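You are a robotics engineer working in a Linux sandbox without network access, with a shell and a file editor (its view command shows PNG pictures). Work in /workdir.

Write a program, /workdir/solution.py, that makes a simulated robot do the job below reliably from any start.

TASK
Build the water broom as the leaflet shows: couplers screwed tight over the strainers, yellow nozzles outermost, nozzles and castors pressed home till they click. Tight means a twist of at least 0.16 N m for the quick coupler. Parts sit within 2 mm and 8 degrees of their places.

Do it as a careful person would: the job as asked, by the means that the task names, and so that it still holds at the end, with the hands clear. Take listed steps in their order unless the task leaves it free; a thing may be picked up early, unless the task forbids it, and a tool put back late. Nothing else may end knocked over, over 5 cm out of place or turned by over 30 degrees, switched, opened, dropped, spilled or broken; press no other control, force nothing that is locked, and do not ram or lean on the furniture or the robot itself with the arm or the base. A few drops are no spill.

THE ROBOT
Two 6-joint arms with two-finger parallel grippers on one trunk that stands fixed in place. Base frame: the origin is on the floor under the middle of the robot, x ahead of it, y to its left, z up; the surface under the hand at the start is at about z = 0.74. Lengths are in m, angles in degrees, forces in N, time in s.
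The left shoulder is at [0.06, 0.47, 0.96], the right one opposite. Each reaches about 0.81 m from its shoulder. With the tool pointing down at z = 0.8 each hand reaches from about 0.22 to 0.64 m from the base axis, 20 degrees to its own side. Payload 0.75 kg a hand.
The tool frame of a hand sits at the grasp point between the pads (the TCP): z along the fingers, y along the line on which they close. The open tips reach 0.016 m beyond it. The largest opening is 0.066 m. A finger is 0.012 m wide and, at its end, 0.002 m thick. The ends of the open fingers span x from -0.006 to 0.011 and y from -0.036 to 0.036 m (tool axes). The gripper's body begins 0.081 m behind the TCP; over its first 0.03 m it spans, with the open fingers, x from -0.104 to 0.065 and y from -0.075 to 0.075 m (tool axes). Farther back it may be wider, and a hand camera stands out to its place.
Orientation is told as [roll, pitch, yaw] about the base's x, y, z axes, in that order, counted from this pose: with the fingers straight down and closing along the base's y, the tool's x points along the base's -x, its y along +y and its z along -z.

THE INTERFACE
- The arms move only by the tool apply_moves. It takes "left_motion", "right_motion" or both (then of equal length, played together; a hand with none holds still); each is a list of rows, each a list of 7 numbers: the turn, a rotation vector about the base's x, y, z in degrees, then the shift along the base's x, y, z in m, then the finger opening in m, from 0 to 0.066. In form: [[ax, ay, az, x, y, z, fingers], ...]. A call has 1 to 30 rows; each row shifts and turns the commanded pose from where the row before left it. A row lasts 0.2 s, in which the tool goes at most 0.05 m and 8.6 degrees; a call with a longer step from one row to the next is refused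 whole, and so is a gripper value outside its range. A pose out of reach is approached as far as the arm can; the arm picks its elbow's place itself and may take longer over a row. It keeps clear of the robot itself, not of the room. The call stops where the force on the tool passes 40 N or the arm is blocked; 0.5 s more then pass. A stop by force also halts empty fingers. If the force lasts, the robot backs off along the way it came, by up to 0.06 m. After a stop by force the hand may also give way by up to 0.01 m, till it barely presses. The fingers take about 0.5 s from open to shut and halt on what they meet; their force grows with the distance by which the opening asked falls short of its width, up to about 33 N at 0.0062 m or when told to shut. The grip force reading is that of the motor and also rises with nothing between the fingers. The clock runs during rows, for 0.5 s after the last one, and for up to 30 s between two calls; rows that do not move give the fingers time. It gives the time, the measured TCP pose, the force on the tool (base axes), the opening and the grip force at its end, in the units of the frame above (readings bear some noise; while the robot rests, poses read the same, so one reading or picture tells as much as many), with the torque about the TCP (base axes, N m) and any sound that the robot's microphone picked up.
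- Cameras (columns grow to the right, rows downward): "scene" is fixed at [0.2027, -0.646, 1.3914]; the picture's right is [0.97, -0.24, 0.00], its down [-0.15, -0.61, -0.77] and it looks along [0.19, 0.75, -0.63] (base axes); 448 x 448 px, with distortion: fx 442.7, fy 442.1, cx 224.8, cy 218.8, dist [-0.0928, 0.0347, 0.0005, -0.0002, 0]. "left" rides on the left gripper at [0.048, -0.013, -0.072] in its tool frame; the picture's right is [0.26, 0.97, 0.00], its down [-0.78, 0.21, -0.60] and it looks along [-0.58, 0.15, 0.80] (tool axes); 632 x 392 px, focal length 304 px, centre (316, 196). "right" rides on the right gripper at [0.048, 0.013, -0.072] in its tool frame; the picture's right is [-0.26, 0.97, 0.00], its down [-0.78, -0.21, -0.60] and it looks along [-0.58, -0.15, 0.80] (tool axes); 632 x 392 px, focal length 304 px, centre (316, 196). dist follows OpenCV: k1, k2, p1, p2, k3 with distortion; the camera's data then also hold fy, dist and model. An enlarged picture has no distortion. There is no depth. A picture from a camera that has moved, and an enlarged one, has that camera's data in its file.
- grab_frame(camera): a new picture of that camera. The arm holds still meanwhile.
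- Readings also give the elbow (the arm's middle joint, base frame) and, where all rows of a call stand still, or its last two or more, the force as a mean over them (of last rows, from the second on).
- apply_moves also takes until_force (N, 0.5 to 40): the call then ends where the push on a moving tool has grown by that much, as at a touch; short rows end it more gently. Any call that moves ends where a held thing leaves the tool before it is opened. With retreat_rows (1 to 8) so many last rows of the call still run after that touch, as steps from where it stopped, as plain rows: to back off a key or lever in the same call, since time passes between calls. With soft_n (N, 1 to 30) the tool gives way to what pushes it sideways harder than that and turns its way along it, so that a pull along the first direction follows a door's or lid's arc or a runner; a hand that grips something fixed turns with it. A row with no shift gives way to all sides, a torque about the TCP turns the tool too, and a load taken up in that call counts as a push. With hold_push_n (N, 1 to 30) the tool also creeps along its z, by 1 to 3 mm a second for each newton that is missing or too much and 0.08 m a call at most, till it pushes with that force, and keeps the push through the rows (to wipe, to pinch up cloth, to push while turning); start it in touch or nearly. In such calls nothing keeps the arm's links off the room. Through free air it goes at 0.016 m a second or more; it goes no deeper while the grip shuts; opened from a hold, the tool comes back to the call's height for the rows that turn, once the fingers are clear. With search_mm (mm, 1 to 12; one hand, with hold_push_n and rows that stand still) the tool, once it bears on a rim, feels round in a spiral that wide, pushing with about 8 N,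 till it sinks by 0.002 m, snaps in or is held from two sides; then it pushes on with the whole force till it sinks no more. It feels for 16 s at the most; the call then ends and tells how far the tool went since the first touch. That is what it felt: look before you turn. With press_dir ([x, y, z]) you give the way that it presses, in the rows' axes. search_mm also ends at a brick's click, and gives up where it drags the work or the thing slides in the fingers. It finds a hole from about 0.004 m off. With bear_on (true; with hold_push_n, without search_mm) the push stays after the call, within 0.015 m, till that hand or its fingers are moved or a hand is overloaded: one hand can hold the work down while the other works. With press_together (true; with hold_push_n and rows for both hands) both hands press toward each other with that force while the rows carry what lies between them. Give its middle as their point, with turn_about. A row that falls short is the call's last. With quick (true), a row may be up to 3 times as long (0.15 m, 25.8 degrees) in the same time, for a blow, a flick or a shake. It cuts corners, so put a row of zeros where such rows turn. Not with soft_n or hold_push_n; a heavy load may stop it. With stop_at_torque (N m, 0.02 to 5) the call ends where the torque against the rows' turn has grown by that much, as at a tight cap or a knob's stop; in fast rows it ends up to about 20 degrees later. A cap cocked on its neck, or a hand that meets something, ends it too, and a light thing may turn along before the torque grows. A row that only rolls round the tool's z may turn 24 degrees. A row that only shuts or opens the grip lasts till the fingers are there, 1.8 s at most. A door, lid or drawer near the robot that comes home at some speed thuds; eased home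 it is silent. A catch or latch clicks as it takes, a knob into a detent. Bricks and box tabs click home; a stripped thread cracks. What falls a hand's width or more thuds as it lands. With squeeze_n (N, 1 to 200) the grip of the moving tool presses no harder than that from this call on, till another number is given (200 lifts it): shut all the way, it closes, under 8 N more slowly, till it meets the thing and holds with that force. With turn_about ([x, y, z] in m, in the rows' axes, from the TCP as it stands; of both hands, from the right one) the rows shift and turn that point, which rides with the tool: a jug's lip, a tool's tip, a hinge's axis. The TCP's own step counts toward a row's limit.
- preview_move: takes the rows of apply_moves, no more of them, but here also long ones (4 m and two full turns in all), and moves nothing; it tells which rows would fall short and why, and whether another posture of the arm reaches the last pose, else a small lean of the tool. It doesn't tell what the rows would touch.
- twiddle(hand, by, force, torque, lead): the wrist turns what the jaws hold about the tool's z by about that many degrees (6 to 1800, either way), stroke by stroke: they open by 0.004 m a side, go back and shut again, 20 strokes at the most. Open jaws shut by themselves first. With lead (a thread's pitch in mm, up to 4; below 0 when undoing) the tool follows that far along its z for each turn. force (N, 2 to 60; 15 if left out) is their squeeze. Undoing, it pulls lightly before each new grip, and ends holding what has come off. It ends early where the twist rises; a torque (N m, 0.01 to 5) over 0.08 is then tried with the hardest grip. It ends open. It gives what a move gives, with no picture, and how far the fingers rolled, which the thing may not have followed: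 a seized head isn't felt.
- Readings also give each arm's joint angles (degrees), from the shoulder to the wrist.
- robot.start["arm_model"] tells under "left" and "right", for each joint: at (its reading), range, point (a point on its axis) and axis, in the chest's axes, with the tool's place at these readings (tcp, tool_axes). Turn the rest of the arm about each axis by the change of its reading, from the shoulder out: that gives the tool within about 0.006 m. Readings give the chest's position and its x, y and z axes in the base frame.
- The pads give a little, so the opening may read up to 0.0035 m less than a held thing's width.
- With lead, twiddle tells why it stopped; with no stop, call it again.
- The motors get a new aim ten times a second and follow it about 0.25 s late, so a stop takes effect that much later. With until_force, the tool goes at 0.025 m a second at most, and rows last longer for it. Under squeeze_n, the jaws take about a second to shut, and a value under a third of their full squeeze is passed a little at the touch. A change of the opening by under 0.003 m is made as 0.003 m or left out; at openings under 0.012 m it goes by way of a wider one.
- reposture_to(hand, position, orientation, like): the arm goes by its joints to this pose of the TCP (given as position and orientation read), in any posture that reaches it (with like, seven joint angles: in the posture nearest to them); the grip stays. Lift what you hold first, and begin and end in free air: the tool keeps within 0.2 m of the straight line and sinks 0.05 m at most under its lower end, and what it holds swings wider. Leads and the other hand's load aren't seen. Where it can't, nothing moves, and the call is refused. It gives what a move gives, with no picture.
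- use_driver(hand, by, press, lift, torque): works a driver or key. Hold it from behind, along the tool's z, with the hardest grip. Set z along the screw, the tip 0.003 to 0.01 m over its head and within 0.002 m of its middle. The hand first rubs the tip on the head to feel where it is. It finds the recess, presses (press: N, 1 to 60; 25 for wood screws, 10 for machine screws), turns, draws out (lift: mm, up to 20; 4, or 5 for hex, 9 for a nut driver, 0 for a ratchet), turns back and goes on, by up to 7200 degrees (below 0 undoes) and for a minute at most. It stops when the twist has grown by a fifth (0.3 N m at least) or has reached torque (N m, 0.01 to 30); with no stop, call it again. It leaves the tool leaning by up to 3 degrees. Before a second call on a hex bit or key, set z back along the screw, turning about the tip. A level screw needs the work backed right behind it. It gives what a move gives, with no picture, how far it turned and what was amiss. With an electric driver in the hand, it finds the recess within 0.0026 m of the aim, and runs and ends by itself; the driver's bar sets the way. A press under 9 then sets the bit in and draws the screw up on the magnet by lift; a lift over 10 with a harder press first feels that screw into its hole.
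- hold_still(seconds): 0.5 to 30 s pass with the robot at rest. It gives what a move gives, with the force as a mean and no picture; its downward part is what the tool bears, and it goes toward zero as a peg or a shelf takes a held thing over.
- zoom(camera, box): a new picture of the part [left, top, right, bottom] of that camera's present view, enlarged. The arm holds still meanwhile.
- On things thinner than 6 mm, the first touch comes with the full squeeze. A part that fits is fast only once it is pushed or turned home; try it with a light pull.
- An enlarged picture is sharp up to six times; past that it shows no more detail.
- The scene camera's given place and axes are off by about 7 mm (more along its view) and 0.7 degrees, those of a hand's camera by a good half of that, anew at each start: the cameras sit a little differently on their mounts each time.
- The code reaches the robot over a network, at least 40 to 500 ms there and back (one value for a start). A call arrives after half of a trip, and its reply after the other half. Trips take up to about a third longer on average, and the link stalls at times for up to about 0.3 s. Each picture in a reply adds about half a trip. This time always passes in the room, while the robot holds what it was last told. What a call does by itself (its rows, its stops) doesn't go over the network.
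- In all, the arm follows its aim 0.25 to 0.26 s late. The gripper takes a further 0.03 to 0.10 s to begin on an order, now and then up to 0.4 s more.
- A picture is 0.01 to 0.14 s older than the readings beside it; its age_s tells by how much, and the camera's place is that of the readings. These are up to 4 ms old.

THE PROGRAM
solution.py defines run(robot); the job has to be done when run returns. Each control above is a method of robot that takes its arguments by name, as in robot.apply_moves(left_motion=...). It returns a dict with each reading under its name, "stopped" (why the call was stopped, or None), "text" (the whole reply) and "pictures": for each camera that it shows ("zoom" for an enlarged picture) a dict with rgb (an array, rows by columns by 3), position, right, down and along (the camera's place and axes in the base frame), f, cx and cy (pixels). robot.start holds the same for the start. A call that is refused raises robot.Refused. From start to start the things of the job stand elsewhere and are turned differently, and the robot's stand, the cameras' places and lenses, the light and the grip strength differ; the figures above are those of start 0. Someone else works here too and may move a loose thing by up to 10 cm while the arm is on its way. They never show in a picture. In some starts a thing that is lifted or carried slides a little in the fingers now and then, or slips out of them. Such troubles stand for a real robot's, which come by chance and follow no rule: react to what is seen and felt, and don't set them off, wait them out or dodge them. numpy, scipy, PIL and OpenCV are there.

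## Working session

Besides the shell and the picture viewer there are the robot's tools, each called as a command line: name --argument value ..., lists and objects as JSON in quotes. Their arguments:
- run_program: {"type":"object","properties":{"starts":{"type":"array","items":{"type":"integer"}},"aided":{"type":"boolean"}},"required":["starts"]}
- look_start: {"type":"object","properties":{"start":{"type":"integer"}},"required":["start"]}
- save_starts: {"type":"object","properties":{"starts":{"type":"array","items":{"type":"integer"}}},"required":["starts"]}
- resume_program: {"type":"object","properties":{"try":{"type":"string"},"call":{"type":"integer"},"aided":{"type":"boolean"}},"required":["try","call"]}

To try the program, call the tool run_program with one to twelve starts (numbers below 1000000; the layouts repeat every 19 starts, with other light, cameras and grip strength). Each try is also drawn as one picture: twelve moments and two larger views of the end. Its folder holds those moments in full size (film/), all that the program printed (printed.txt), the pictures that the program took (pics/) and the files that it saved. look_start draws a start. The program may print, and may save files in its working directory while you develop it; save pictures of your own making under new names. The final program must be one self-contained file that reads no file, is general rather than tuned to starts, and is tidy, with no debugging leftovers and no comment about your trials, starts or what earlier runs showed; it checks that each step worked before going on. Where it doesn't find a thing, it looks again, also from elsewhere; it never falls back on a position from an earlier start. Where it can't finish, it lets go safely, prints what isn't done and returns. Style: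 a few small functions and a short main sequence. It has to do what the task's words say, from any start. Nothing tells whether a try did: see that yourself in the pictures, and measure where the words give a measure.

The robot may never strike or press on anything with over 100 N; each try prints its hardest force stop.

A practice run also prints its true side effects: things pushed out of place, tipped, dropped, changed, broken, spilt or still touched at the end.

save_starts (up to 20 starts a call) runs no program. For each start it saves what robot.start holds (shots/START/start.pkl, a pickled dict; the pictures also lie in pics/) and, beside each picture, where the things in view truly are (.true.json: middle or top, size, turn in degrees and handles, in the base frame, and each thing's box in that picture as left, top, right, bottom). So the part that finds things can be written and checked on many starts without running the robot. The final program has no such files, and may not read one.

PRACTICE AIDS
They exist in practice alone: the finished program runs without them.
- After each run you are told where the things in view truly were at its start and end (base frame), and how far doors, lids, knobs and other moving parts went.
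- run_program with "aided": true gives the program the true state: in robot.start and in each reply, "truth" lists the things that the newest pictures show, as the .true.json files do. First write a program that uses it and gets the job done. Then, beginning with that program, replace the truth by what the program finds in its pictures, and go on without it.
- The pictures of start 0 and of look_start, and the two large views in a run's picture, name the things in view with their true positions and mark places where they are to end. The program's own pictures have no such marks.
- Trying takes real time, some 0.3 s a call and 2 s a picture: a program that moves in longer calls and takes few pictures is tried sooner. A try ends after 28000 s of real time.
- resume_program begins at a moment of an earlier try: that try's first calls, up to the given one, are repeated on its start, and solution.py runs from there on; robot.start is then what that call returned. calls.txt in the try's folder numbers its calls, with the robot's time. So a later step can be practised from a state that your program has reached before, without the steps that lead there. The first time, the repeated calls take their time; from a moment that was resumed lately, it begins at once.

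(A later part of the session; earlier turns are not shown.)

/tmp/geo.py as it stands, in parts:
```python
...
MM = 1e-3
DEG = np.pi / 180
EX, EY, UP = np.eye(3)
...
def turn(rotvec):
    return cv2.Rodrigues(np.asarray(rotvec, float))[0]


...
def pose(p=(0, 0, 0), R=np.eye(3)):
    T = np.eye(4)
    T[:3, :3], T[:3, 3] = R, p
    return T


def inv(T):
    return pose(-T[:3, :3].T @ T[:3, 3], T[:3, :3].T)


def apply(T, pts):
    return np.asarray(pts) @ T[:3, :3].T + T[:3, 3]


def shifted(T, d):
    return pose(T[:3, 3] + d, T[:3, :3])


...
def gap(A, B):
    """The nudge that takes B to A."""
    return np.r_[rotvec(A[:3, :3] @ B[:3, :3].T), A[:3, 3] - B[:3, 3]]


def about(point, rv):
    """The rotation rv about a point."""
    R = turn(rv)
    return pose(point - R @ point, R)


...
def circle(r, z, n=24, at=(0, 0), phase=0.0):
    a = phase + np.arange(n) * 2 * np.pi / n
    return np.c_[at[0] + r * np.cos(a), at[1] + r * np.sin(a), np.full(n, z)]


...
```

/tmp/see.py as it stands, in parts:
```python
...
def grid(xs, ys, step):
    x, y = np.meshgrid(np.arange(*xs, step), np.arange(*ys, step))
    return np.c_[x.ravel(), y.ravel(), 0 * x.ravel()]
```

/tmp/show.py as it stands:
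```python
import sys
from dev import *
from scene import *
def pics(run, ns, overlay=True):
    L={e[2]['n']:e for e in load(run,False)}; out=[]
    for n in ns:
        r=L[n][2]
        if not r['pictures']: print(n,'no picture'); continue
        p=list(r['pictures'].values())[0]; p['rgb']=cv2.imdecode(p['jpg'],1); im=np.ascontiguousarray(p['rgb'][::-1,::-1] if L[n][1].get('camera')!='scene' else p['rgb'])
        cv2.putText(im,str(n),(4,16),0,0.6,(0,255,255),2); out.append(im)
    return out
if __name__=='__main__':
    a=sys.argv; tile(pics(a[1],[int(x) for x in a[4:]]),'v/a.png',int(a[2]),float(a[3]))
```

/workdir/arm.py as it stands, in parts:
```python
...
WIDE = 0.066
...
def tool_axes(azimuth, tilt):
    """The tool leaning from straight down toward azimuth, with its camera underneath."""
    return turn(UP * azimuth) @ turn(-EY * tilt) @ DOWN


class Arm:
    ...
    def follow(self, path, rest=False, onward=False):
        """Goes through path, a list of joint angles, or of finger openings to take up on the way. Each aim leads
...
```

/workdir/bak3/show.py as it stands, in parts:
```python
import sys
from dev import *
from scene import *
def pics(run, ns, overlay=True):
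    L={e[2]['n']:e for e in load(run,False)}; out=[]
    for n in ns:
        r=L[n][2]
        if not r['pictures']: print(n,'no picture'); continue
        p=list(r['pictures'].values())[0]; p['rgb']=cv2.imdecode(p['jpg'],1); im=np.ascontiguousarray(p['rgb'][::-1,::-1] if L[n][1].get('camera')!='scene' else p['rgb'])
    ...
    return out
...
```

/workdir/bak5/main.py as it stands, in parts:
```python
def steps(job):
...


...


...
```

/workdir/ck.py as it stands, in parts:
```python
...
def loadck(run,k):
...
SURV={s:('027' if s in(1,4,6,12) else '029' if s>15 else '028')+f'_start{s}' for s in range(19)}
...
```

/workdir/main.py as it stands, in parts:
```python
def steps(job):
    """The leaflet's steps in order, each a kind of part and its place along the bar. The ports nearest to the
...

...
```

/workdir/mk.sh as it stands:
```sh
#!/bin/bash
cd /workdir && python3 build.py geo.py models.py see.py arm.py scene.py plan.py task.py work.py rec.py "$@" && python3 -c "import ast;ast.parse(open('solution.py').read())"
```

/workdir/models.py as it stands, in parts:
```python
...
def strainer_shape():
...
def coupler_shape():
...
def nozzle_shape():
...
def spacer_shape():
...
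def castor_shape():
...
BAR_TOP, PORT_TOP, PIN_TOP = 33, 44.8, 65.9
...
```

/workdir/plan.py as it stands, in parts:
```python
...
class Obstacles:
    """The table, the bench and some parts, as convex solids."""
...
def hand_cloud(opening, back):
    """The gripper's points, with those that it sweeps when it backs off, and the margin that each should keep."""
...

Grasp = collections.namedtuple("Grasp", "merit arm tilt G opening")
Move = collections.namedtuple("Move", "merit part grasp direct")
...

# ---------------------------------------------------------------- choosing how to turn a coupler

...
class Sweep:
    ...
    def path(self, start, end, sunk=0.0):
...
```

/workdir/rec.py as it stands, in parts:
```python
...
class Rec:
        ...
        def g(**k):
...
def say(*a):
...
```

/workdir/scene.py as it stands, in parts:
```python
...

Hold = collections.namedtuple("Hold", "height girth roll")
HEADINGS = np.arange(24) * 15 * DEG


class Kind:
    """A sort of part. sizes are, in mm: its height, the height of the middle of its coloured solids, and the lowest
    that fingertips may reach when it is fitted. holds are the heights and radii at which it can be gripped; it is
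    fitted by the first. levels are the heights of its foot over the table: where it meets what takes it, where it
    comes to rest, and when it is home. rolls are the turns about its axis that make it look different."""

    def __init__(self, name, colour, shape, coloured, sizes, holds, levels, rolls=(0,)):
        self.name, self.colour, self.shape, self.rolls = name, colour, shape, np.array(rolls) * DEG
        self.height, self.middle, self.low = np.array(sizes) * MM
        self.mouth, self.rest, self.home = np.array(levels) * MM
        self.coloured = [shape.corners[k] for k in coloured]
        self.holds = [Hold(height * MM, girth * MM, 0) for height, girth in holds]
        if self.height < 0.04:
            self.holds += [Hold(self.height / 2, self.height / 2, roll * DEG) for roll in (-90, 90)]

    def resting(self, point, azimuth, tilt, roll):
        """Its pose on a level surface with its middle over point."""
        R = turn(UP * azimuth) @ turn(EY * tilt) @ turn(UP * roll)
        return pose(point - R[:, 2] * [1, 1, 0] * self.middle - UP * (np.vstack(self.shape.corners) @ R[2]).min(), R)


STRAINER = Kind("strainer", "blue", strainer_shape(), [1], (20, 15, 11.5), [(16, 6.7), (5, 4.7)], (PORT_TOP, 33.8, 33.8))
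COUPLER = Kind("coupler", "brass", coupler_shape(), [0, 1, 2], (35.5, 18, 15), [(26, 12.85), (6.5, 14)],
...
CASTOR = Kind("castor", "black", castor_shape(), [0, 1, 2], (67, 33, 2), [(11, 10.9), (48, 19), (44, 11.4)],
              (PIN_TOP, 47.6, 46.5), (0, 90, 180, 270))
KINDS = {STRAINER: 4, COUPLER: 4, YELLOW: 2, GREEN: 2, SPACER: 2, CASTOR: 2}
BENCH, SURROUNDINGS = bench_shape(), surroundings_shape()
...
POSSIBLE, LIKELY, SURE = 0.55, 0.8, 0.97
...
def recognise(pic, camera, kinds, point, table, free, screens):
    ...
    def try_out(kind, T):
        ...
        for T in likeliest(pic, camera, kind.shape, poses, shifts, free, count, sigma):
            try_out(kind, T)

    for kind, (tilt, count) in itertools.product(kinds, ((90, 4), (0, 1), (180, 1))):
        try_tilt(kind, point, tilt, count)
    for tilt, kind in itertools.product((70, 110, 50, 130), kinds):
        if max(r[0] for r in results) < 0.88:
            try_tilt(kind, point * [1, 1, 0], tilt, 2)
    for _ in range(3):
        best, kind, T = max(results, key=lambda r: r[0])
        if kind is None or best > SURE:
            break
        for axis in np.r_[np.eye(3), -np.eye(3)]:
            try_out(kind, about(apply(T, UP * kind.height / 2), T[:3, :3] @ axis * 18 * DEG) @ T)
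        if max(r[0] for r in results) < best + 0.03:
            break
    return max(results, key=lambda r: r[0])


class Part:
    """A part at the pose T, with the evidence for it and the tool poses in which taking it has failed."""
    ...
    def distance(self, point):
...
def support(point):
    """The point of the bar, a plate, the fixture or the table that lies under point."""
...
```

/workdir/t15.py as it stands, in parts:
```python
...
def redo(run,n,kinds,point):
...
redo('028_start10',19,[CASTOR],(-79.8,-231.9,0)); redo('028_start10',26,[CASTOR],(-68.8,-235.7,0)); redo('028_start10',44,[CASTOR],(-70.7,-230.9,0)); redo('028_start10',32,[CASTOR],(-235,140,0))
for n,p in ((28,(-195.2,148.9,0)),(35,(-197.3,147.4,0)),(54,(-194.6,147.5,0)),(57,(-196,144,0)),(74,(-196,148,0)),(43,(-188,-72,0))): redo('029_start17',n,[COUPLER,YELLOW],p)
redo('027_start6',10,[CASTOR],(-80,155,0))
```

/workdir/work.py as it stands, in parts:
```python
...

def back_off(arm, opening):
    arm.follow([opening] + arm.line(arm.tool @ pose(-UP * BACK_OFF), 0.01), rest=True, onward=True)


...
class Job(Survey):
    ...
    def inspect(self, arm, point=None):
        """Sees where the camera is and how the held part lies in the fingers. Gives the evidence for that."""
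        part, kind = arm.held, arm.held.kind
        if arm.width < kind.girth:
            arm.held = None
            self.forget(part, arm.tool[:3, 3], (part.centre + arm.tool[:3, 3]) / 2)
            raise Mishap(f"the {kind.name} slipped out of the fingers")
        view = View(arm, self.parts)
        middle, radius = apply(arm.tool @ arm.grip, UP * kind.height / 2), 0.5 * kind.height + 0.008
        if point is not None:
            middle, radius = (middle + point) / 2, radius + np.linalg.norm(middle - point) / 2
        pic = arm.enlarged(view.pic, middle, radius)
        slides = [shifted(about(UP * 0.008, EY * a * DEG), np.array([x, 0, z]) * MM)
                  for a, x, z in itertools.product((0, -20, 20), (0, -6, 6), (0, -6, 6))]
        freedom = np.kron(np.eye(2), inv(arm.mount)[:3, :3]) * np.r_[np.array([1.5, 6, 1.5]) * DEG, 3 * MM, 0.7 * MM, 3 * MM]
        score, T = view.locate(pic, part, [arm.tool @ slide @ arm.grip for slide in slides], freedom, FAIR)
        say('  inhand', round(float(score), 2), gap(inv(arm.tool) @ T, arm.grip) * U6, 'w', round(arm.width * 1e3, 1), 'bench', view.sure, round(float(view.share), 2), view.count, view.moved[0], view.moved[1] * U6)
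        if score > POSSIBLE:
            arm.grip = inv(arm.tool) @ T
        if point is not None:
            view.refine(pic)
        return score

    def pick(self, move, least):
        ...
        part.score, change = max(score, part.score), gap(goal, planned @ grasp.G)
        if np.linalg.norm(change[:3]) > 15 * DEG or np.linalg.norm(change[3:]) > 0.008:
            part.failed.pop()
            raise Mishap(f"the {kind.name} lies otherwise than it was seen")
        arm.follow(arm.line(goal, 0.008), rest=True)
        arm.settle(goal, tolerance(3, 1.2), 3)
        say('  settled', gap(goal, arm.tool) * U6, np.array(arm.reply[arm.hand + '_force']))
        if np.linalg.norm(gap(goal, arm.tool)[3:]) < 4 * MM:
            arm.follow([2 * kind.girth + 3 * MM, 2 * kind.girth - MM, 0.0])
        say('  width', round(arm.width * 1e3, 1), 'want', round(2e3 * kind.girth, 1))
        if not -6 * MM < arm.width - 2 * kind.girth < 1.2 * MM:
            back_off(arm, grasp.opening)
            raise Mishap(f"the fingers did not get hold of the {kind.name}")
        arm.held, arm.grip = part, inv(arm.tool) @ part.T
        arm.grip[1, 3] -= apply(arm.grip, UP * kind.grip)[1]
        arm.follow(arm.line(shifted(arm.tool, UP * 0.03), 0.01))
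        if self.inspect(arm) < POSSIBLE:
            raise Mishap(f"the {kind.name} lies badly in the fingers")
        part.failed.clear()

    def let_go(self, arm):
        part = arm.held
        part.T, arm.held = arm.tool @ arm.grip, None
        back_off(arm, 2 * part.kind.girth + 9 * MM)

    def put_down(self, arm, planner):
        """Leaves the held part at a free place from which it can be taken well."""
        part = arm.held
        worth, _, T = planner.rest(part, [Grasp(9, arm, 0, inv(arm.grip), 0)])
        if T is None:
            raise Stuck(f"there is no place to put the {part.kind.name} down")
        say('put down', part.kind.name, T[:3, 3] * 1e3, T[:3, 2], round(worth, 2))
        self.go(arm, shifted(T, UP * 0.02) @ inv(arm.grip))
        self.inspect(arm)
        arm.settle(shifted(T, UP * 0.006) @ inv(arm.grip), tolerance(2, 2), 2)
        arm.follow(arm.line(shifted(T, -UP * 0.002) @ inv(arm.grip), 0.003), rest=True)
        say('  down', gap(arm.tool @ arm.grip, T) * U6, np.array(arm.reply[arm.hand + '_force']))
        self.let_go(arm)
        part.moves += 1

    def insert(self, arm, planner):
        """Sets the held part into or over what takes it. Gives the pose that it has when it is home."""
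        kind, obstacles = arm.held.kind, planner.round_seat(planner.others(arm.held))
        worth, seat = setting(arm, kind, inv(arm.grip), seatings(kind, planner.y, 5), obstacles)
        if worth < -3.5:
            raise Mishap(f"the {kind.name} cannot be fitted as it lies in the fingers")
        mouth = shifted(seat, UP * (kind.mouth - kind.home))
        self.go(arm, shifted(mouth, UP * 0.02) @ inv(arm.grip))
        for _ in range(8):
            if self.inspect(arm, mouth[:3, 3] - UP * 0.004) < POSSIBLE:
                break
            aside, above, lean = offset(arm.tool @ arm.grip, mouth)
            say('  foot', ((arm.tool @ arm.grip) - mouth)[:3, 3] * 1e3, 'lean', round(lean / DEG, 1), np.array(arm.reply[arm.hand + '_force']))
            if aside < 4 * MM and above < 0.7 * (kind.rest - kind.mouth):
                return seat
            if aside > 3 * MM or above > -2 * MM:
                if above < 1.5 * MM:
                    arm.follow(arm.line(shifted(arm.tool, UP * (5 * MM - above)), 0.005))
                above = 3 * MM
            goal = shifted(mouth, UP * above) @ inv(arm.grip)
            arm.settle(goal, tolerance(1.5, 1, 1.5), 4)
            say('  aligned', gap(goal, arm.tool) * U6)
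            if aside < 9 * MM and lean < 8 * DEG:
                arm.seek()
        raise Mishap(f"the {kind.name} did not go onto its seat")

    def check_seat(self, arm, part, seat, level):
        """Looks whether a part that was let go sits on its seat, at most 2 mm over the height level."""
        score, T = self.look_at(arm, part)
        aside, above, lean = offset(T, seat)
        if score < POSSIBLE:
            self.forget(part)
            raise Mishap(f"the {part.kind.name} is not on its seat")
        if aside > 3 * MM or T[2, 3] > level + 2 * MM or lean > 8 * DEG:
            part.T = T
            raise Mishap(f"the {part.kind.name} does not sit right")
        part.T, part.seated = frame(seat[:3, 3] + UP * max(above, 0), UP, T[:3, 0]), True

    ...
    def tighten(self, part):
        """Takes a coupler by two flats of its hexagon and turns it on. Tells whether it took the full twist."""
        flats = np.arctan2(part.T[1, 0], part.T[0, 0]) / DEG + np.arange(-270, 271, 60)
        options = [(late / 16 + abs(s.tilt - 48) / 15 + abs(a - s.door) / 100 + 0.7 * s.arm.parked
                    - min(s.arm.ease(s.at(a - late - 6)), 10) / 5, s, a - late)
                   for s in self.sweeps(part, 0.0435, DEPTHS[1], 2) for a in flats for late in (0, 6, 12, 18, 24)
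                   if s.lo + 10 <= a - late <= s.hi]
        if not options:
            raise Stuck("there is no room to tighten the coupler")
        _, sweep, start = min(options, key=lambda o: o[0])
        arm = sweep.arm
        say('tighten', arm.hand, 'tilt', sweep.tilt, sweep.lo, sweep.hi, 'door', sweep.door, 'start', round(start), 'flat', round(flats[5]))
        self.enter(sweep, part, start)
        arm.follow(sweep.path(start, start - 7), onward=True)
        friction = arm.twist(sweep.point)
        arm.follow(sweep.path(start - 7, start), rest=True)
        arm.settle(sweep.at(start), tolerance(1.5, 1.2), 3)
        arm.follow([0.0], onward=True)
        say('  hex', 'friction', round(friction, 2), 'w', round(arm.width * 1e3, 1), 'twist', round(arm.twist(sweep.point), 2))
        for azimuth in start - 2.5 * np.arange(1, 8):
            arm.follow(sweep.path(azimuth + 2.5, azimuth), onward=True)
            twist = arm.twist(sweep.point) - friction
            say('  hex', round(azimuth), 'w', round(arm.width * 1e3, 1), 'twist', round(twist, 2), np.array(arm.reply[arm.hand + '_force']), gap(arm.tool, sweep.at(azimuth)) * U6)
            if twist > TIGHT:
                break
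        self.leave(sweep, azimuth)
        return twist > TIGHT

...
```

View /workdir/v/a.png

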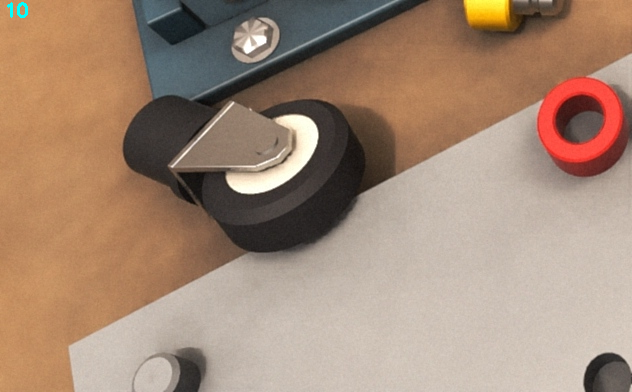

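```bash
cd /workdir && export OMP_NUM_THREADS=1 OPENBLAS_NUM_THREADS=1 && python3 - <<'E'
import re
s=open('scene.py').read()
old=s[s.index("    for _ in range(3):\n        best, kind, T = max(results"):s.index("    return max(results, key=lambda r: r[0])")]
new='''    for size in (18, 36, 18, 10):
        best, kind, T = max(results, key=lambda r: r[0])
        if kind is None or best > (SURE if size < 30 else LIKELY):
            continue
        for axis in np.r_[np.eye(3), -np.eye(3)]:
            try_out(kind, about(apply(T, UP * kind.height / 2), T[:3, :3] @ axis * size * DEG) @ T)
'''
s=s.replace(old,new)
open('scene.py','w').write(s)
E
cat > t16.py <<'E'
from t15 import *
E
sed -i 's/^redo(.028_start10.,19.*$/if __name__=="__main__":\n  redo("028_start10",32,[CASTOR],(-235,140,0))/; s/^for n,p in ((28/  for n,p in ((28/; s/^redo(.027_start6/  redo('"'"'027_start6/' t15.py; cat t15.py | tail -5; grep -n "spot black" runs/027_start6/say.txt | head; python3 - <<'E'
from t15 import *
redo('027_start6',10,[CASTOR],(-80,155,0))
E
```

```text
    print(run,n,round(s,2),kind.name,Part(kind,T).centre*1e3,T[:3,2]*10,T[2,:3]*10,round(time.time()-t,1))
if __name__=="__main__":
  redo("028_start10",32,[CASTOR],(-235,140,0))
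  for n,p in ((28,(-195.2,148.9,0)),(35,(-197.3,147.4,0)),(54,(-194.6,147.5,0)),(57,(-196,144,0)),(74,(-196,148,0)),(43,(-188,-72,0))): redo('029_start17',n,[COUPLER,YELLOW],p)
  redo('027_start6',10,[CASTOR],(-80,155,0))
8:[10 7]   spot black [-80.9 154.5   0. ] 0.82 ('castor', array([-63.9, 166. ,  16.3]), array([-6.5, -7.2,  2.2]))
16:[22 34]   spot black [-222.7 -261.3    0. ] 1.04 ('castor', array([-203.2, -265.5,   11.6]), array([10. , -0.8, -0.3]))
027_start6 10 0.97 castor [-66.4 168.9  17.3] [-7.4 -6.2  2.6] [-2.5  9.3  2.6] 10.3
```

```bash
cd /workdir && export OMP_NUM_THREADS=1 OPENBLAS_NUM_THREADS=1 && python3 - <<'E'
s=open('scene.py').read()
s=s.replace('''Hold = collections.namedtuple("Hold", "height girth roll")
''','''Hold = collections.namedtuple("Hold", "height girth side roll")
''')
s=s.replace('''holds are the heights and radii at which it can be gripped; it is
    fitted by the first. levels''','''holds are the heights and radii at which it can be gripped, and the
    side from which; it is fitted by the first, and a short part can also be taken by its ends. levels''')
s=s.replace('''        self.holds = [Hold(height * MM, girth * MM, 0) for height, girth in holds]
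        if self.height < 0.04:
            self.holds += [Hold(self.height / 2, self.height / 2, roll * DEG) for roll in (-90, 90)]
''','''        self.holds = [Hold(height * MM, girth * MM, side, 0) for height, girth, side in holds]
        if self.height < 0.04:
            self.holds += [Hold(self.height / 2, self.height / 2, ANY, roll * DEG) for roll in (-90, 90)]
''')
s=s.replace('''HEADINGS = np.arange(24) * 15 * DEG
''','''ANY, ALONG_WHEEL, ACROSS_WHEEL = None, 0, np.pi / 2
HEADINGS = np.arange(24) * 15 * DEG
''')
old=s[s.index('STRAINER = Kind('):s.index('KINDS = {')]
new='''STRAINER = Kind("strainer", "blue", strainer_shape(), [1], (20, 15, 11.5), [(16, 6.7, ANY)], (PORT_TOP, 33.8, 33.8))
COUPLER = Kind("coupler", "brass", coupler_shape(), [0, 1, 2], (35.5, 18, 15), [(26, 12.85, ANY), (6.5, 13.8, ANY)],
               (54, 37.6, BAR_TOP), (0, 20, 40))
YELLOW, GREEN = (Kind(colour + " nozzle", colour, nozzle_shape(), [1], (26, 19.5, 15), [(20.5, 10.5, ANY), (5, 5.5, ANY)],
                      (68.5, 61.5, 55.5)) for colour in ("yellow", "green"))
SPACER = Kind("spacer", "red", spacer_shape(), [0], (14, 7, 2.5), [(7, 10.9, ANY)], (PIN_TOP, BAR_TOP, BAR_TOP))
CASTOR = Kind("castor", "black", castor_shape(), [0, 1, 2], (67, 33, 2),
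              [(11, 10.9, ACROSS_WHEEL), (11, 10.9, ALONG_WHEEL), (48, 20, ACROSS_WHEEL), (42, 11.4, ALONG_WHEEL)],
              (PIN_TOP, 47.6, 46.5), (0, 90, 180, 270))
'''
s=s.replace(old,new)
open('scene.py','w').write(s)

s=open('plan.py').read()
old=s[s.index('Grasp = collections.namedtuple'):s.index('# ---------------------------------------------------------------- choosing how to turn')]
new='''Grasp = collections.namedtuple("Grasp", "merit arm tilt G girth opening")
Move = collections.namedtuple("Move", "merit part grasp direct")
DEPTHS = 9 * MM, 6.5 * MM, 4 * MM
BACK_OFF = 0.04
SEATING_TILTS = np.array([25, 33, 40, 46, 52, 57, 62]) * DEG
CARRYING_TILTS = np.array([0, 15, -15, 30, -30, 45, 55, 70, -70, 90, -90, 110, -110, 125, -125, 135, -135, 145]) * DEG
GOOD, POOR = 2.0, 0.3


def pinching(point, azimuth, tilt, depth):
    """The tool's pose with point so deep between the fingertips."""
    return pose(point, tool_axes(azimuth, tilt)) @ pose(UP * (depth - 0.016))


def grasp_pose(kind, hold, tilt, depth, around):
    """The tool in the part's frame, tilted against its axis, with the fingertips clear of the part's ends."""
    tips = [tool_axes(around, tilt)[2] @ [x * MM, 0, depth] for x in (-4.3, 6)]
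    height = hold.height
    if abs(tilt) < 70 * DEG and hold is kind.holds[0]:
        height = max(height, kind.low - min(tips))
    elif abs(tilt) > 105 * DEG:
        height = min(height, kind.height - 2.5 * MM - max(tips))
    return pinching(UP * height, around, tilt, depth) @ pose(R=turn(UP * hold.roll))


def snug(kind, G, girth):
    """Whether the fingers can shut to girth without meeting the part anywhere else."""
    return kind.shape.distance(apply(G, hand_cloud(round(2 * girth, 4), 0)[0])).min() > -MM


def usable(arm, T):
    """The joints' ease at T and above it, where the tool points down enough."""
    if T[2, 2] > -np.cos(66 * DEG) or abs(T[2, 1]) > 0.45:
        return -1
    return min(arm.ease(T), arm.ease(shifted(T, UP * 0.05)) + 1, arm.ease(shifted(T, UP * 0.12)) + 5)


def merit(ease, room):
    return min(ease, 12) / 12 + min(room, 4 * MM) / (2 * MM) - 3 * (room < 0)


def grasps(arm, part, hold, obstacles, tilts):
    """The best way to take a part by a hold for each of the tilts."""
    kind, T, found = part.kind, part.T, []
    arounds = np.arctan2(-T[2, 1], -T[2, 0]) + np.arange(30) * 12 * DEG
    if hold.side is not ANY:
        arounds = arounds[np.abs(np.sin(arounds - hold.side)) < 0.37]
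    for tilt in [np.pi / 2] if hold.roll else tilts:
        best = Grasp(-99, arm, tilt, None, 0, 0)
        for around in arounds:
            ease = usable(arm, T @ grasp_pose(kind, hold, tilt, DEPTHS[0], around))
            for depth, spare in itertools.product(DEPTHS, (12 * MM, 7 * MM)) if ease > 0 else ():
                G, opening = grasp_pose(kind, hold, tilt, depth, around), 2 * hold.girth + spare
                room = obstacles.room(T @ G, opening, BACK_OFF)
                repeats = sum(np.linalg.norm(gap(T @ G, F)[:3]) < 14 * DEG for F in part.failed)
                worth = merit(ease, room) + (depth + spare / 2 - 15 * MM) / (6 * MM) - 3 * abs((T @ G)[2, 1]) - repeats
                if worth > best.merit and snug(kind, G, hold.girth):
                    best = Grasp(worth, arm, tilt, G, hold.girth, opening)
                if room > 3 * MM or room < -12 * MM:
                    break
        found += [best] * (best.G is not None)
    return found


def setting(grasp, poses, obstacles):
    """The merit of the best of the poses to set a part down in, and that pose."""
    options = [(-99, None)]
    for T in poses:
        ease = usable(grasp.arm, T @ grasp.G)
        if ease > 0:
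            options.append((merit(ease, obstacles.room(T @ grasp.G, 2 * grasp.girth + 8 * MM, BACK_OFF)) + ease / 100, T))
    return max(options, key=lambda o: o[0])


def seatings(kind, y, step=15):
    """A part's poses on the seat at y. A castor's wheel lies along the bar."""
    turns = (90, -90) if kind is CASTOR else range(0, 360, step)
    return [pose((0, y * MM, kind.home), turn(UP * a * DEG)) for a in turns]


def rests(kind, grasp, point):
    """The poses in which a held part can be left over point, standing or lying. Where the fingertips reach lower
    than the part, it is let go a little over the surface."""
    tips = apply(grasp.G, hand_cloud(round(2 * grasp.girth, 4), 0)[0])
    roll = -np.arctan2(grasp.G[1, 2], grasp.G[0, 2])
    ways = [(np.pi / 2, roll, 5 * MM)] + [(0, 0, 2 * MM)] * (kind not in (YELLOW, GREEN))
    for (tilt, roll, drop), azimuth in itertools.product(ways, HEADINGS[::2]):
        T = kind.resting(point, azimuth, tilt, roll)
        yield shifted(T, UP * np.clip(point[2] + 3.5 * MM - apply(T, tips)[:, 2].min(), 0, drop))


class Planner:
    """Finds the next move that brings a part of some kind to the seat at y: straight there, by a resting place
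    from which it can be taken in a better way or by the other arm, or by first moving a part that is in the way."""

    def __init__(self, arms, parts, kind, y):
        self.arms, self.parts, self.kind, self.y = arms, parts, kind, y

    @functools.cached_property
    def tilts(self):
        """For each arm, the tilts with which it can reach the seat."""
        kind, hold, fitted = self.kind, self.kind.holds[0], self.round_seat([p for p in self.parts if p.seated])
        arounds = [0] if hold.side is ANY else hold.side + np.array([-20, 0, 20]) * DEG

        def reaches(arm, tilt, around):
            grasp = Grasp(0, arm, tilt, grasp_pose(kind, hold, tilt, DEPTHS[0], around), hold.girth, 0)
            return setting(grasp, seatings(kind, self.y), fitted)[0] > 0

        return {arm: [tilt for tilt in SEATING_TILTS if any(reaches(arm, tilt, a) for a in arounds)] for arm in self.arms}

    def round_seat(self, parts):
        return Obstacles([p for p in parts if not p.seated or p.distance(EY * self.y * MM) > 0.01])

    def others(self, *parts):
        return [p for p in self.parts if p not in parts]

    def direct(self, part, others):
        best, obstacles, at_seat = Move(-99, part, None, True), Obstacles(others), self.round_seat(others)
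        for arm in self.arms:
            for grasp in grasps(arm, part, self.kind.holds[0], obstacles, self.tilts[arm]):
                if 1.1 * grasp.merit + 0.3 > best.merit:
                    worth = setting(grasp, seatings(self.kind, self.y), at_seat)[0]
                    worth = min(worth, grasp.merit) + 0.1 * (worth + grasp.merit) - 0.5 * grasp.tilt
                    best = max(best, Move(worth, part, grasp, True), key=lambda m: m.merit)
        return best

    def resting_places(self, kind, others):
        """Some level, free places apart from each other, the roomiest first."""
        size, chosen = 0.6 * kind.height + 0.008, []
        places = [support(p) for p in grid((-0.235, -0.1), (-0.2, 0.26), 0.02)]
        flat = [p for p in places if all(support(p + d)[2] == p[2] for d in circle(size, 0, 8))
                and (p[2] == 0 or (p[0] > -0.14 and abs(p[1]) < 0.16 and kind is not CASTOR))]
        space = [min([o.distance(p) - o.kind.height / 2 for o in others] + [0.08]) for p in flat]
        middle = np.mean([arm.root[1, 3] for arm in self.arms])
        for p, room in sorted(zip(flat, space), key=lambda f: 0.1 * abs(f[0][1] - middle) - f[1]):
            if room > size and all(np.linalg.norm(p - c) > 0.05 for c in chosen):
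                chosen.append(p)
        return chosen[:8]

    def rest(self, part, firsts):
        """Of the grasps firsts, the one with which a part can best be left somewhere and taken on from there.
        Gives the merit, the grasp and the pose to leave the part in."""
        others, best = self.others(part), (-99, None, None)
        obstacles = Obstacles(others)
        for point in self.resting_places(part.kind, others):
            onward = {}
            for grasp in firsts:
                for T in rests(part.kind, grasp, point) if grasp.merit > best[0] + 0.1 else ():
                    worth = min(grasp.merit, setting(grasp, [T], obstacles)[0])
                    if worth > best[0] + 0.1:
                        left = Part(part.kind, shifted(T, UP * (point[2] - part.kind.lowest(T))))
                        way = tuple(T[:3, 2].round(2)), part.kind is CASTOR and tuple(T[:3, 1].round())
                        if way not in onward:
                            onward[way] = self.direct(left, others).merit if part.kind is self.kind else 9
                        best = max(best, (min(worth, max(onward[way], -1 - 3 * part.moves)), grasp, T), key=lambda b: b[0])
            if best[0] > min(GOOD, max(g.merit for g in firsts) - 0.2):
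                break
        return best

    def carrying(self, part, others):
        """A few good grasps to carry a part with, by its other holds too if the first will not do."""
        obstacles, found = Obstacles(others), []
        for hold in part.kind.holds:
            if max([g.merit for g in found], default=0) < 1:
                found += [g for arm in self.arms for g in grasps(arm, part, hold, obstacles, CARRYING_TILTS)]
        return sorted(found, key=lambda g: 0.3 * (part.T @ g.G)[2, 2] - g.merit)[:8]

    def relay(self, part):
        firsts = self.carrying(part, self.others(part))
        worth, grasp, _ = self.rest(part, firsts) if firsts else (-99, None, None)
        return Move(worth, part, grasp, False)

    def clearing(self, part):
        """The moves that take a neighbour out of a part's way."""
        def ease(*gone):
            return max([g.merit for g in self.carrying(part, self.others(part, *gone))], default=-99)

        now = ease()
        for other in self.others(part) if now < POOR else ():
            if not other.seated and other.distance(part.centre) < 0.09:
                freed = ease(other)
                if freed > now + 1.5:
                    move = self.relay(other)
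                    yield move._replace(merit=min(move.merit, freed) - 0.3)

    def best(self):
        def worth(move):
            return move.merit - 0.8 * (not move.direct) - 0.4 * len(move.part.failed) - 2 * (move.part.score < LIKELY)

        loose = [p for p in self.parts if not p.seated]
        loose = [p for p in loose if p.distance(EY * self.y * MM) < 0.016] or [p for p in loose if p.kind is self.kind]
        moves = [self.direct(part, self.others(part)) if part.kind is self.kind else self.relay(part) for part in loose]
        for part in loose:
            if max(map(worth, moves)) < GOOD - 1:
                moves.append(self.relay(part))
        for part in loose:
            if max(m.merit for m in moves) < POOR:
                moves += self.clearing(part)
        return max((m for m in moves if m.grasp), key=worth, default=None)


'''
s=s.replace(old,new)
open('plan.py','w').write(s)

s=open('scene.py').read()
old=s[s.index('    def resting(self'):s.index('STRAINER = Kind(')]
new='''    def lowest(self, T):
        return apply(T, np.vstack(self.shape.corners))[:, 2].min()

    def resting(self, point, azimuth, tilt, roll):
        """Its pose on a level surface with its middle over point."""
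        R = turn(UP * azimuth) @ turn(EY * tilt) @ turn(UP * roll)
        return pose(point - R[:, 2] * [1, 1, 0] * self.middle - UP * self.lowest(pose(R=R)), R)


'''
s=s.replace(old,new)
open('scene.py','w').write(s)

s=open('work.py').read()
s=s.replace("if arm.width < kind.girth:","if arm.width < 5 * MM:")
s=s.replace('''            arm.follow([2 * kind.girth + 3 * MM, 2 * kind.girth - MM, 0.0])
        say('  width', round(arm.width * 1e3, 1), 'want', round(2e3 * kind.girth, 1))
        if not -6 * MM < arm.width - 2 * kind.girth < 1.2 * MM:''','''            arm.follow([2 * grasp.girth + 3 * MM, 2 * grasp.girth - MM, 0.0])
        say('  width', round(arm.width * 1e3, 1), 'want', round(2e3 * grasp.girth, 1))
        if not -6.5 * MM < arm.width - 2 * grasp.girth < 1.2 * MM:''')
s=s.replace('''        arm.grip[1, 3] -= apply(arm.grip, UP * kind.grip)[1]
''','''        arm.grip[1, 3] -= apply(arm.grip, grasp.G[:3, 3])[1]
''')
s=s.replace("back_off(arm, 2 * part.kind.girth + 9 * MM)","back_off(arm, min(arm.width + 11 * MM, WIDE))")
s=s.replace("planner.rest(part, [Grasp(9, arm, 0, inv(arm.grip), 0)])","planner.rest(part, [present_grasp(arm)])")
s=s.replace("setting(arm, kind, inv(arm.grip), seatings(kind, planner.y, 5), obstacles)","setting(present_grasp(arm), seatings(kind, planner.y, 5), obstacles)")
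s=s.replace('''def back_off(arm''','''def present_grasp(arm):
    return Grasp(9, arm, 0, inv(arm.grip), arm.width / 2 + MM, 0)


def back_off(arm''')
s=s.replace("at most 2 mm over the height level","at most 3 mm over the height level").replace("T[2, 3] > level + 2 * MM","T[2, 3] > level + 3 * MM")
s=s.replace('''start - 2.5 * np.arange(1, 8):
            arm.follow(sweep.path(azimuth + 2.5, azimuth), onward=True)''','''start - 1.25 * np.arange(1, 14):
            arm.follow(sweep.path(azimuth + 1.25, azimuth), onward=True)''')
open('work.py','w').write(s)
E
grep -n "girth\|\.grip\b" work.py task.py arm.py scene.py | grep -v "arm.grip" ; grep -h "width" runs/027_start*/say.txt | awk '{print $4,$6}' | sort | uniq -c | sort -k3,3n | head -40
```

```text
work.py:98:            arm.follow([2 * grasp.girth + 3 * MM, 2 * grasp.girth - MM, 0.0])
work.py:99:        say('  width', round(arm.width * 1e3, 1), 'want', round(2e3 * grasp.girth, 1))
work.py:100:        if not -6.5 * MM < arm.width - 2 * grasp.girth < 1.2 * MM:
arm.py:54:        self.opening, self.held, self.grip, self.parked, self.clicks = WIDE, None, None, False, 0
arm.py:189:            body = np.r_[body, apply(self.grip, np.vstack(self.held.kind.shape.corners))]
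scene.py:6:Hold = collections.namedtuple("Hold", "height girth side roll")
scene.py:22:        self.holds = [Hold(height * MM, girth * MM, side, 0) for height, girth, side in holds]
      1 11.6 13.4
      2 12.1 13.4
      4 11.8 13.4
      4 12.2 13.4
      5 11.9 13.4
      1 32.9 21.0
      5 19.5 21.0
     10 19.4 21.0
      1 21.4 21.8
      2 20.5 21.8
      2 20.8 21.8
      3 21.1 21.8
      1 23.9 25.7
      2 24.2 25.7
      2 24.5 25.7
      2 24.7 25.7
     16 24.8 25.7
```

```bash
cd /workdir && export OMP_NUM_THREADS=1 OPENBLAS_NUM_THREADS=1 && cat > sim.py <<'E'
from ck import *
def simulate(arms,parts,todo,verbose=False):
    out=[]; n=0; worst=9; tmax=0
    for kind,y in todo:
        if not any(p.kind is kind and not p.seated for p in parts): out.append(f'NO {kind.name}'); continue
        for tries in range(8):
            t=time.time(); P=Planner(arms,parts,kind,y); m=P.best(); tmax=max(tmax,time.time()-t)
            if m is None or m.merit<-4.5: out.append(f'FAIL {kind.name} {y} {m and round(m.merit,1)} '+str([(p.centre*1e3,p.T[:3,2]) for p in parts if p.kind is kind and not p.seated])); break
            p=m.part; g=m.grasp; n+=1
            if verbose: print(kind.name,y,p.kind.name,p.centre*1e3,p.T[:3,2],g.arm.hand,round(g.tilt/DEG),'girth',g.girth,'direct',m.direct,round(m.merit,2),round(g.merit,2),round(time.time()-t,1))
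            if m.direct:
                w,T=setting(g,seatings(kind,y,5),P.round_seat(P.others(p))); p.T=T; p.seated=True
                if m.merit<-0.7: out.append(f'{kind.name[:4]}{y:.0f}:{m.merit:.1f}/{g.merit:.1f}/{w:.1f}')
                break
            w,_,T=P.rest(p,[g._replace(merit=9)])
            if T is None: out.append(f'NOREST {p.kind.name}'); break
            T=shifted(T,UP*(support(Part(p.kind,T).centre)[2]-p.kind.lowest(T)))
            if m.merit<0 or p.kind is not kind or abs(g.girth-p.kind.holds[0].girth)>1e-6: out.append(f'relay {p.kind.name[:4]}{"" if p.kind is kind else "(clear)"} {m.merit:.1f}/{g.merit:.1f} g{g.girth*1e3:.0f}')
            p.T=T; p.moves+=1
        else: out.append(f'LOOP {kind.name} {y}')
    return n,tmax,out
if __name__=='__main__':
  for s in map(int,sys.argv[1].split(',')):
    arms,parts,todo=loadck(SURV[s],0); t=time.time()
    for a in arms: a.error=np.zeros(6)
    n,tmax,out=simulate(arms,parts,todo,len(sys.argv)>2)
    print(s,'moves',n,'t',round(time.time()-t),'tmax',round(tmax),*out,sep=' | ',flush=True)
E
(timeout 560 python3 sim.py 6,4,12 v > v/s1.txt 2>&1 & timeout 560 python3 sim.py 0,1,2,3,5,7,8,9,10 > v/s2.txt 2>&1; wait); cat v/s1.txt | cut -c1-200; cat v/s2.txt
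```

```text
strainer -28.1 strainer [-256.    95.1   12.3] [-0. -0.  1.] left 46 girth 0.0067 direct True 1.78 3.0 1.6
strainer -84.3 strainer [ -47.  -214.2   10.3] [ 0. -0.  1.] right 46 girth 0.0067 direct True 1.9 3.0 1.0
strainer 28.1 strainer [-267.1   -7.7   11.7] [0. 0. 1.] left 57 girth 0.0067 direct True 2.02 2.98 0.6
strainer 84.3 strainer [-56.4 -66.6  10. ] [0. 0. 1.] left 33 girth 0.0067 direct True 1.98 2.41 0.4
coupler -28.1 coupler [-255.4  184.6   11.9] [ 0.8 -0.6  0. ] left 52 girth 0.01285 direct True 2.51 2.42 0.7
coupler -84.3 coupler [-67.5  -2.   11.3] [-0.6 -0.8  0. ] left 90 girth 0.017750000000000002 direct False 1.9 1.9 2.9
coupler -84.3 coupler [-214.8  -19.9   12.8] [-0.9 -0.5  0. ] right 46 girth 0.01285 direct True 2.75 2.58 0.4
coupler 28.1 coupler [-201.5   93.1   11.3] [-0.2  1.   0. ] left 90 girth 0.017750000000000002 direct False 2.06 2.06 2.8
coupler 28.1 coupler [-235.   119.7   14. ] [0. 1. 0.] left 46 girth 0.01285 direct True 3.21 3.0 0.3
coupler 84.3 coupler [-136.7  -11.4   12.4] [-0.7 -0.7  0. ] left -90 girth 0.013800000000000002 direct False 1.2 1.2 1.5
coupler 84.3 coupler [-235.   119.7   13.3] [0. 1. 0.] left 46 girth 0.01285 direct True 2.87 2.69 0.3
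green nozzle -28.1 green nozzle [  -1.7 -246.5    9.2] [ 1.   0.2 -0. ] right -110 girth 0.0105 direct False 1.85 1.88 1.0
green nozzle -28.1 green nozzle [-229.4 -163.3   10.5] [-0.9  0.5  0. ] right 46 girth 0.0105 direct True 2.24 2.17 0.4
yellow nozzle -84.3 yellow nozzle [-246.1  -69.7   10.2] [-0.8 -0.6  0. ] right 52 girth 0.0105 direct True 2.19 2.12 0.3
green nozzle 28.1 green nozzle [ 15.6 314.4   8.4] [-0.8  0.6  0. ] left 90 girth 0.0105 direct False 2.09 2.09 0.7
green nozzle 28.1 green nozzle [-235.   -66.5   10.5] [0. 1. 0.] left 46 girth 0.0105 direct True 2.3 2.17 0.2
yellow nozzle 84.3 yellow nozzle [-53.1  84.5   9.8] [ 0.5  0.9 -0. ] left 90 girth 0.013000000000000001 direct False 0.59 0.59 1.2
yellow nozzle 84.3 yellow nozzle [-235.   -66.5   10.4] [0. 1. 0.] left 46 girth 0.0105 direct True 2.3 2.17 0.3
spacer -150 spacer [-215.3   36.     8.5] [ 0. -0.  1.] right 33 girth 0.0109 direct True 1.78 2.53 0.4
spacer 150 spacer [-104.    82.8   24.1] [-0. -0.  1.] left 25 girth 0.0109 direct True 1.66 1.55 0.8
castor -150 castor [-203.2 -265.5   11.6] [ 1.  -0.1 -0. ] right 52 girth 0.0109 direct True 2.7 2.58 0.1
castor 150 castor [-63.9 166.   16.3] [-0.7 -0.7  0.2] left 57 girth 0.0109 direct True -0.43 -0.23 1.2
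6 | moves | 22 | t | 28 | tmax | 3 | relay coup 1.9/1.9 g18 | relay coup 2.1/2.1 g18 | relay coup 1.2/1.2 g14 | relay yell 0.6/0.6 g13
strainer 28.1 strainer [-248.3  -53.9   12.1] [-0. -0.  1.] left 57 girth 0.0067 direct True 2.01 2.96 2.0
strainer -28.1 strainer [ -58.  -262.5    9.9] [ 0. -0.  1.] right 57 girth 0.0067 direct True 2.01 2.8 1.5
strainer 84.3 strainer [-74.5 240.    9.9] [0. 0. 1.] left 25 girth 0.0067 direct True 2.13 3.0 1.1
strainer -84.3 strainer [-49.1  24.6   9.8] [ 0. -0.  1.] right 25 girth 0.0067 direct True 2.08 2.43 0.6
coupler 28.1 coupler [-200.9  223.    15.9] [-1.   0.2  0.1] left 62 girth 0.01285 direct True 2.71 2.67 0.7
coupler -28.1 coupler [-210.3 -231.6   11.7] [1.  0.1 0. ] right 62 girth 0.01285 direct True 2.43 2.42 0.6
coupler 84.3 coupler [-249.4 -144.1   10.8] [-0.4  0.9  0.1] left 46 girth 0.01285 direct True 1.27 1.23 0.3
coupler -84.3 coupler [-63.3 153.   10.6] [ 1.  -0.2 -0. ] left 110 girth 0.01285 direct False 2.17 2.17 0.7
coupler -84.3 coupler [-235.1  -59.8   14. ] [ 0.5 -0.9  0. ] right 52 girth 0.01285 direct True 3.03 2.88 0.3
green nozzle 28.1 green nozzle [-200.4   20.7    9.6] [ 0.6 -0.8 -0. ] right 57 girth 0.0105 direct True 1.08 1.16 0.5
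green nozzle -28.1 green nozzle [-204.4   72.2   10. ] [-0.5  0.9  0. ] left -70 girth 0.0105 direct False 1.87 1.87 1.0
green nozzle -28.1 green nozzle [-235.    -6.5   10.5] [0. 1. 0.] left 46 girth 0.0105 direct True 2.29 2.17 0.3
yellow nozzle 84.3 yellow nozzle [-198.8  119.3   11. ] [-0.9 -0.4  0. ] right 57 girth 0.0105 direct True 1.34 1.45 0.2
yellow nozzle -84.3 yellow nozzle [  15.2 -220.5    9. ] [ 1.   0.3 -0. ] right 110 girth 0.0105 direct False 1.51 1.51 0.7
yellow nozzle -84.3 yellow nozzle [-238.2   -5.6   10.5] [0.5 0.9 0. ] left 52 girth 0.0105 direct True 2.17 2.17 0.2
spacer -150 spacer [-212.4 -182.1    9. ] [-0. -0.  1.] right 25 girth 0.0109 direct True 1.99 2.85 0.8
spacer 150 spacer [-52.6 101.9   5.3] [-0.  0.  1.] left 25 girth 0.0109 direct True 1.18 1.11 0.8
castor -150 castor [-159.  -134.3   28. ] [ 0.9 -0.4 -0. ] right 52 girth 0.0109 direct True 2.26 2.17 0.2
castor 150 castor [-114.7    4.9   11.4] [-0.8 -0.5 -0. ] right 70 girth 0.02 direct False -4.31 -4.31 0.9
castor 150 castor [-235.    59.5   12.4] [-0. -1.  0.] left 62 girth 0.0109 direct True 2.39 2.37 0.1
4 | moves | 20 | t | 17 | tmax | 2 | relay cast -4.3/-4.3 g20
strainer -28.1 strainer [-45.   32.3  10.4] [ 0. -0.  1.] left 33 girth 0.0067 direct True 1.97 3.0 2.8
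strainer -84.3 strainer [-143.4   13.1   10.6] [ 0. -0.  1.] right 25 girth 0.0067 direct True 2.08 2.96 2.0
strainer 28.1 strainer [-96.3 -25.1  10.8] [ 0. -0.  1.] left 25 girth 0.0067 direct True 1.85 1.71 1.0
strainer 84.3 strainer [-52.4 121.9  14.6] [ 0.  0. -1.] left 135 girth 0.0067 direct False 0.18 1.83 4.7
strainer 84.3 strainer [-219.3   77.5    6.7] [0.9 0.5 0. ] left 62 girth 0.0067 direct True 0.18 0.49 13.8
coupler -28.1 coupler [ -71.3 -258.5   11.6] [0.2 1.  0. ] right 62 girth 0.01285 direct True 2.19 2.21 0.4
coupler -84.3 coupler [-232.4  -23.2   11.9] [-1.   0.1  0. ] left 90 girth 0.01285 direct False 2.54 2.58 0.9
coupler -84.3 coupler [-135.   119.7   31. ] [0. 1. 0.] left 40 girth 0.01285 direct True 2.78 2.71 0.5
coupler 28.1 coupler [-236.8 -192.1   12.5] [-0.9 -0.5  0. ] right -90 girth 0.01285 direct False 2.58 2.58 1.0
coupler 28.1 coupler [-235.2  -20.1   14. ] [0.9 0.5 0. ] left 52 girth 0.01285 direct True 3.03 2.88 0.5
coupler 84.3 coupler [-77.4 245.9  10. ] [-1.  -0.1  0. ] left -110 girth 0.01285 direct False 1.41 1.41 0.7
coupler 84.3 coupler [-135.1  119.8   31. ] [0.5 0.9 0. ] left 40 girth 0.01285 direct True 2.96 2.71 0.3
green nozzle -28.1 green nozzle [  -9.1 -240.6    7.4] [ 0.1  1.  -0. ] right 90 girth 0.0105 direct False 1.59 1.59 2.1
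green nozzle -28.1 green nozzle [-240.6  -23.3   10.5] [0.9 0.5 0. ] left 52 girth 0.0105 direct True 2.25 2.17 0.4
yellow nozzle -84.3 yellow nozzle [-251.2   53.8   10.9] [-0.4 -0.9  0. ] left 52 girth 0.0105 direct True 2.24 2.17 0.4
green nozzle 28.1 green nozzle [-195.9   41.3   10.6] [ 0.3  1.  -0. ] left 90 girth 0.013000000000000001 direct False 1.36 1.36 1.3
green nozzle 28.1 green nozzle [-240.6   -3.3   10.4] [0.9 0.5 0. ] left 52 girth 0.0105 direct True 2.25 2.17 0.3
yellow nozzle 84.3 yellow nozzle [-104.2   14.6    8.6] [ 0.1  1.  -0. ] left 90 girth 0.0055 direct False 1.96 1.96 1.1
yellow nozzle 84.3 yellow nozzle [-240.6   -3.3   10.5] [0.9 0.5 0. ] left 52 girth 0.0105 direct True 2.26 2.17 0.2
spacer -150 spacer [-131.9 -118.8   25. ] [ 0. -0.  1.] right 25 girth 0.0109 direct True 1.86 1.97 0.7
spacer 150 spacer [-196.7  249.6    6.4] [ 0. -0.  1.] left 25 girth 0.0109 direct True 1.88 1.75 0.5
castor -150 castor [-244.1 -125.4   11.9] [-0.4 -0.9 -0. ] left -110 girth 0.0109 direct False 2.58 2.58 0.3
castor -150 castor [-235.   -40.5   12.4] [-0. -1.  0.] right 52 girth 0.0109 direct True 2.68 2.56 0.1
castor 150 castor [-252.7  153.6   12. ] [ 0.1  1.  -0. ] left 52 girth 0.0109 direct True 2.71 2.58 0.1
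12 | moves | 24 | t | 48 | tmax | 14 | relay gree 1.4/1.4 g13 | relay yell 2.0/2.0 g6
0 | moves | 0 | t | 0 | tmax | 0
1 | moves | 20 | t | 23 | tmax | 3 | NO yellow nozzle
2 | moves | 0 | t | 0 | tmax | 0
3 | moves | 0 | t | 0 | tmax | 0
5 | moves | 0 | t | 0 | tmax | 0
7 | moves | 0 | t | 0 | tmax | 0
8 | moves | 0 | t | 0 | tmax | 0
9 | moves | 0 | t | 0 | tmax | 0
10 | moves | 0 | t | 0 | tmax | 0
```

```bash
cd /workdir && export OMP_NUM_THREADS=1 OPENBLAS_NUM_THREADS=1 && python3 - <<'E'
s=open('sim.py').read()
s=s.replace("from ck import *","from ck import *\nimport types\nexec(open('main.py').read().split('def run')[0])")
s=s.replace("t=time.time()\n    for a","t=time.time(); todo=steps(types.SimpleNamespace(arms=arms))\n    for a")
open('sim.py','w').write(s)
E
(timeout 570 python3 sim.py 0,2,3,5,7,8,9,10 > v/s1.txt 2>&1 & timeout 570 python3 sim.py 11,13,14,15,16,17,18 > v/s2.txt 2>&1; wait); cat v/s1.txt v/s2.txt | cut -c1-420
```

```text
0 | moves | 19 | t | 18 | tmax | 5
2 | moves | 20 | t | 43 | tmax | 9 | relay spac -2.2/-2.2 g11 | spac150:-3.2/-2.9/1.8
3 | moves | 21 | t | 19 | tmax | 2 | relay coup 2.1/2.1 g18 | relay yell 1.0/1.0 g13
5 | moves | 23 | t | 28 | tmax | 3
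7 | moves | 22 | t | 25 | tmax | 3 | relay coup 2.1/2.1 g18 | relay coup 0.8/0.8 g18 | relay yell -0.6/-0.6 g10
8 | moves | 24 | t | 40 | tmax | 3 | relay coup 2.1/2.1 g18 | relay gree 0.8/0.8 g6 | gree28:-1.1/-1.0/3.3 | relay yell -1.1/-1.1 g6
9 | moves | 23 | t | 26 | tmax | 4 | relay gree 1.0/1.0 g13 | relay yell -3.7/-3.7 g13
10 | moves | 26 | t | 37 | tmax | 3 | relay coup 2.2/2.2 g18 | relay coup 1.9/1.9 g18 | relay coup 1.2/1.2 g14 | relay gree 1.9/1.9 g6 | relay gree 1.8/1.8 g6 | relay yell 2.2/2.2 g6 | relay spac -2.7/-2.7 g11 | relay cast 2.1/2.9 g20
11 | moves | 19 | t | 43 | tmax | 9 | relay coup 2.0/2.0 g18 | FAIL yellow nozzle -84.3 -5.5 [(array([-79. , -56.1,   8.8]), array([ 0.3,  1. , -0. ]))] | relay cast -0.2/-0.2 g11
13 | moves | 22 | t | 23 | tmax | 2 | relay coup 2.1/2.1 g18 | relay cast -3.0/-3.0 g20
14 | moves | 19 | t | 22 | tmax | 3
15 | moves | 22 | t | 19 | tmax | 2 | relay coup 2.4/2.4 g14 | relay gree -1.2/-1.2 g10
16 | moves | 22 | t | 24 | tmax | 2 | relay coup 2.2/2.2 g18 | relay coup 1.3/1.3 g18
17 | moves | 19 | t | 25 | tmax | 6 | relay coup -0.1/-0.1 g14
18 | moves | 20 | t | 17 | tmax | 2 | NO yellow nozzle | relay cast -1.0/-1.0 g11
```

```bash
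cd /workdir && export OMP_NUM_THREADS=1 OPENBLAS_NUM_THREADS=1 && python3 show.py 027_start4 3 0.66 $(grep "spot black" runs/027_start4/say.txt | head -4 | sed 's/^\[\([0-9]*\) .*/\1/') ; grep "spot black" runs/027_start4/say.txt | head
```

```text
[23 29]   spot black [-173.3 -133.6   17. ] 0.97 ('castor', array([-159. , -134.3,   28. ]), array([ 9.3, -3.7, -0.4]))
[24 29]   spot black [-129.6  -19.9    0. ] 0.93 ('castor', array([-114.7,    4.9,   11.4]), array([-8.3, -5.5, -0.3]))
```

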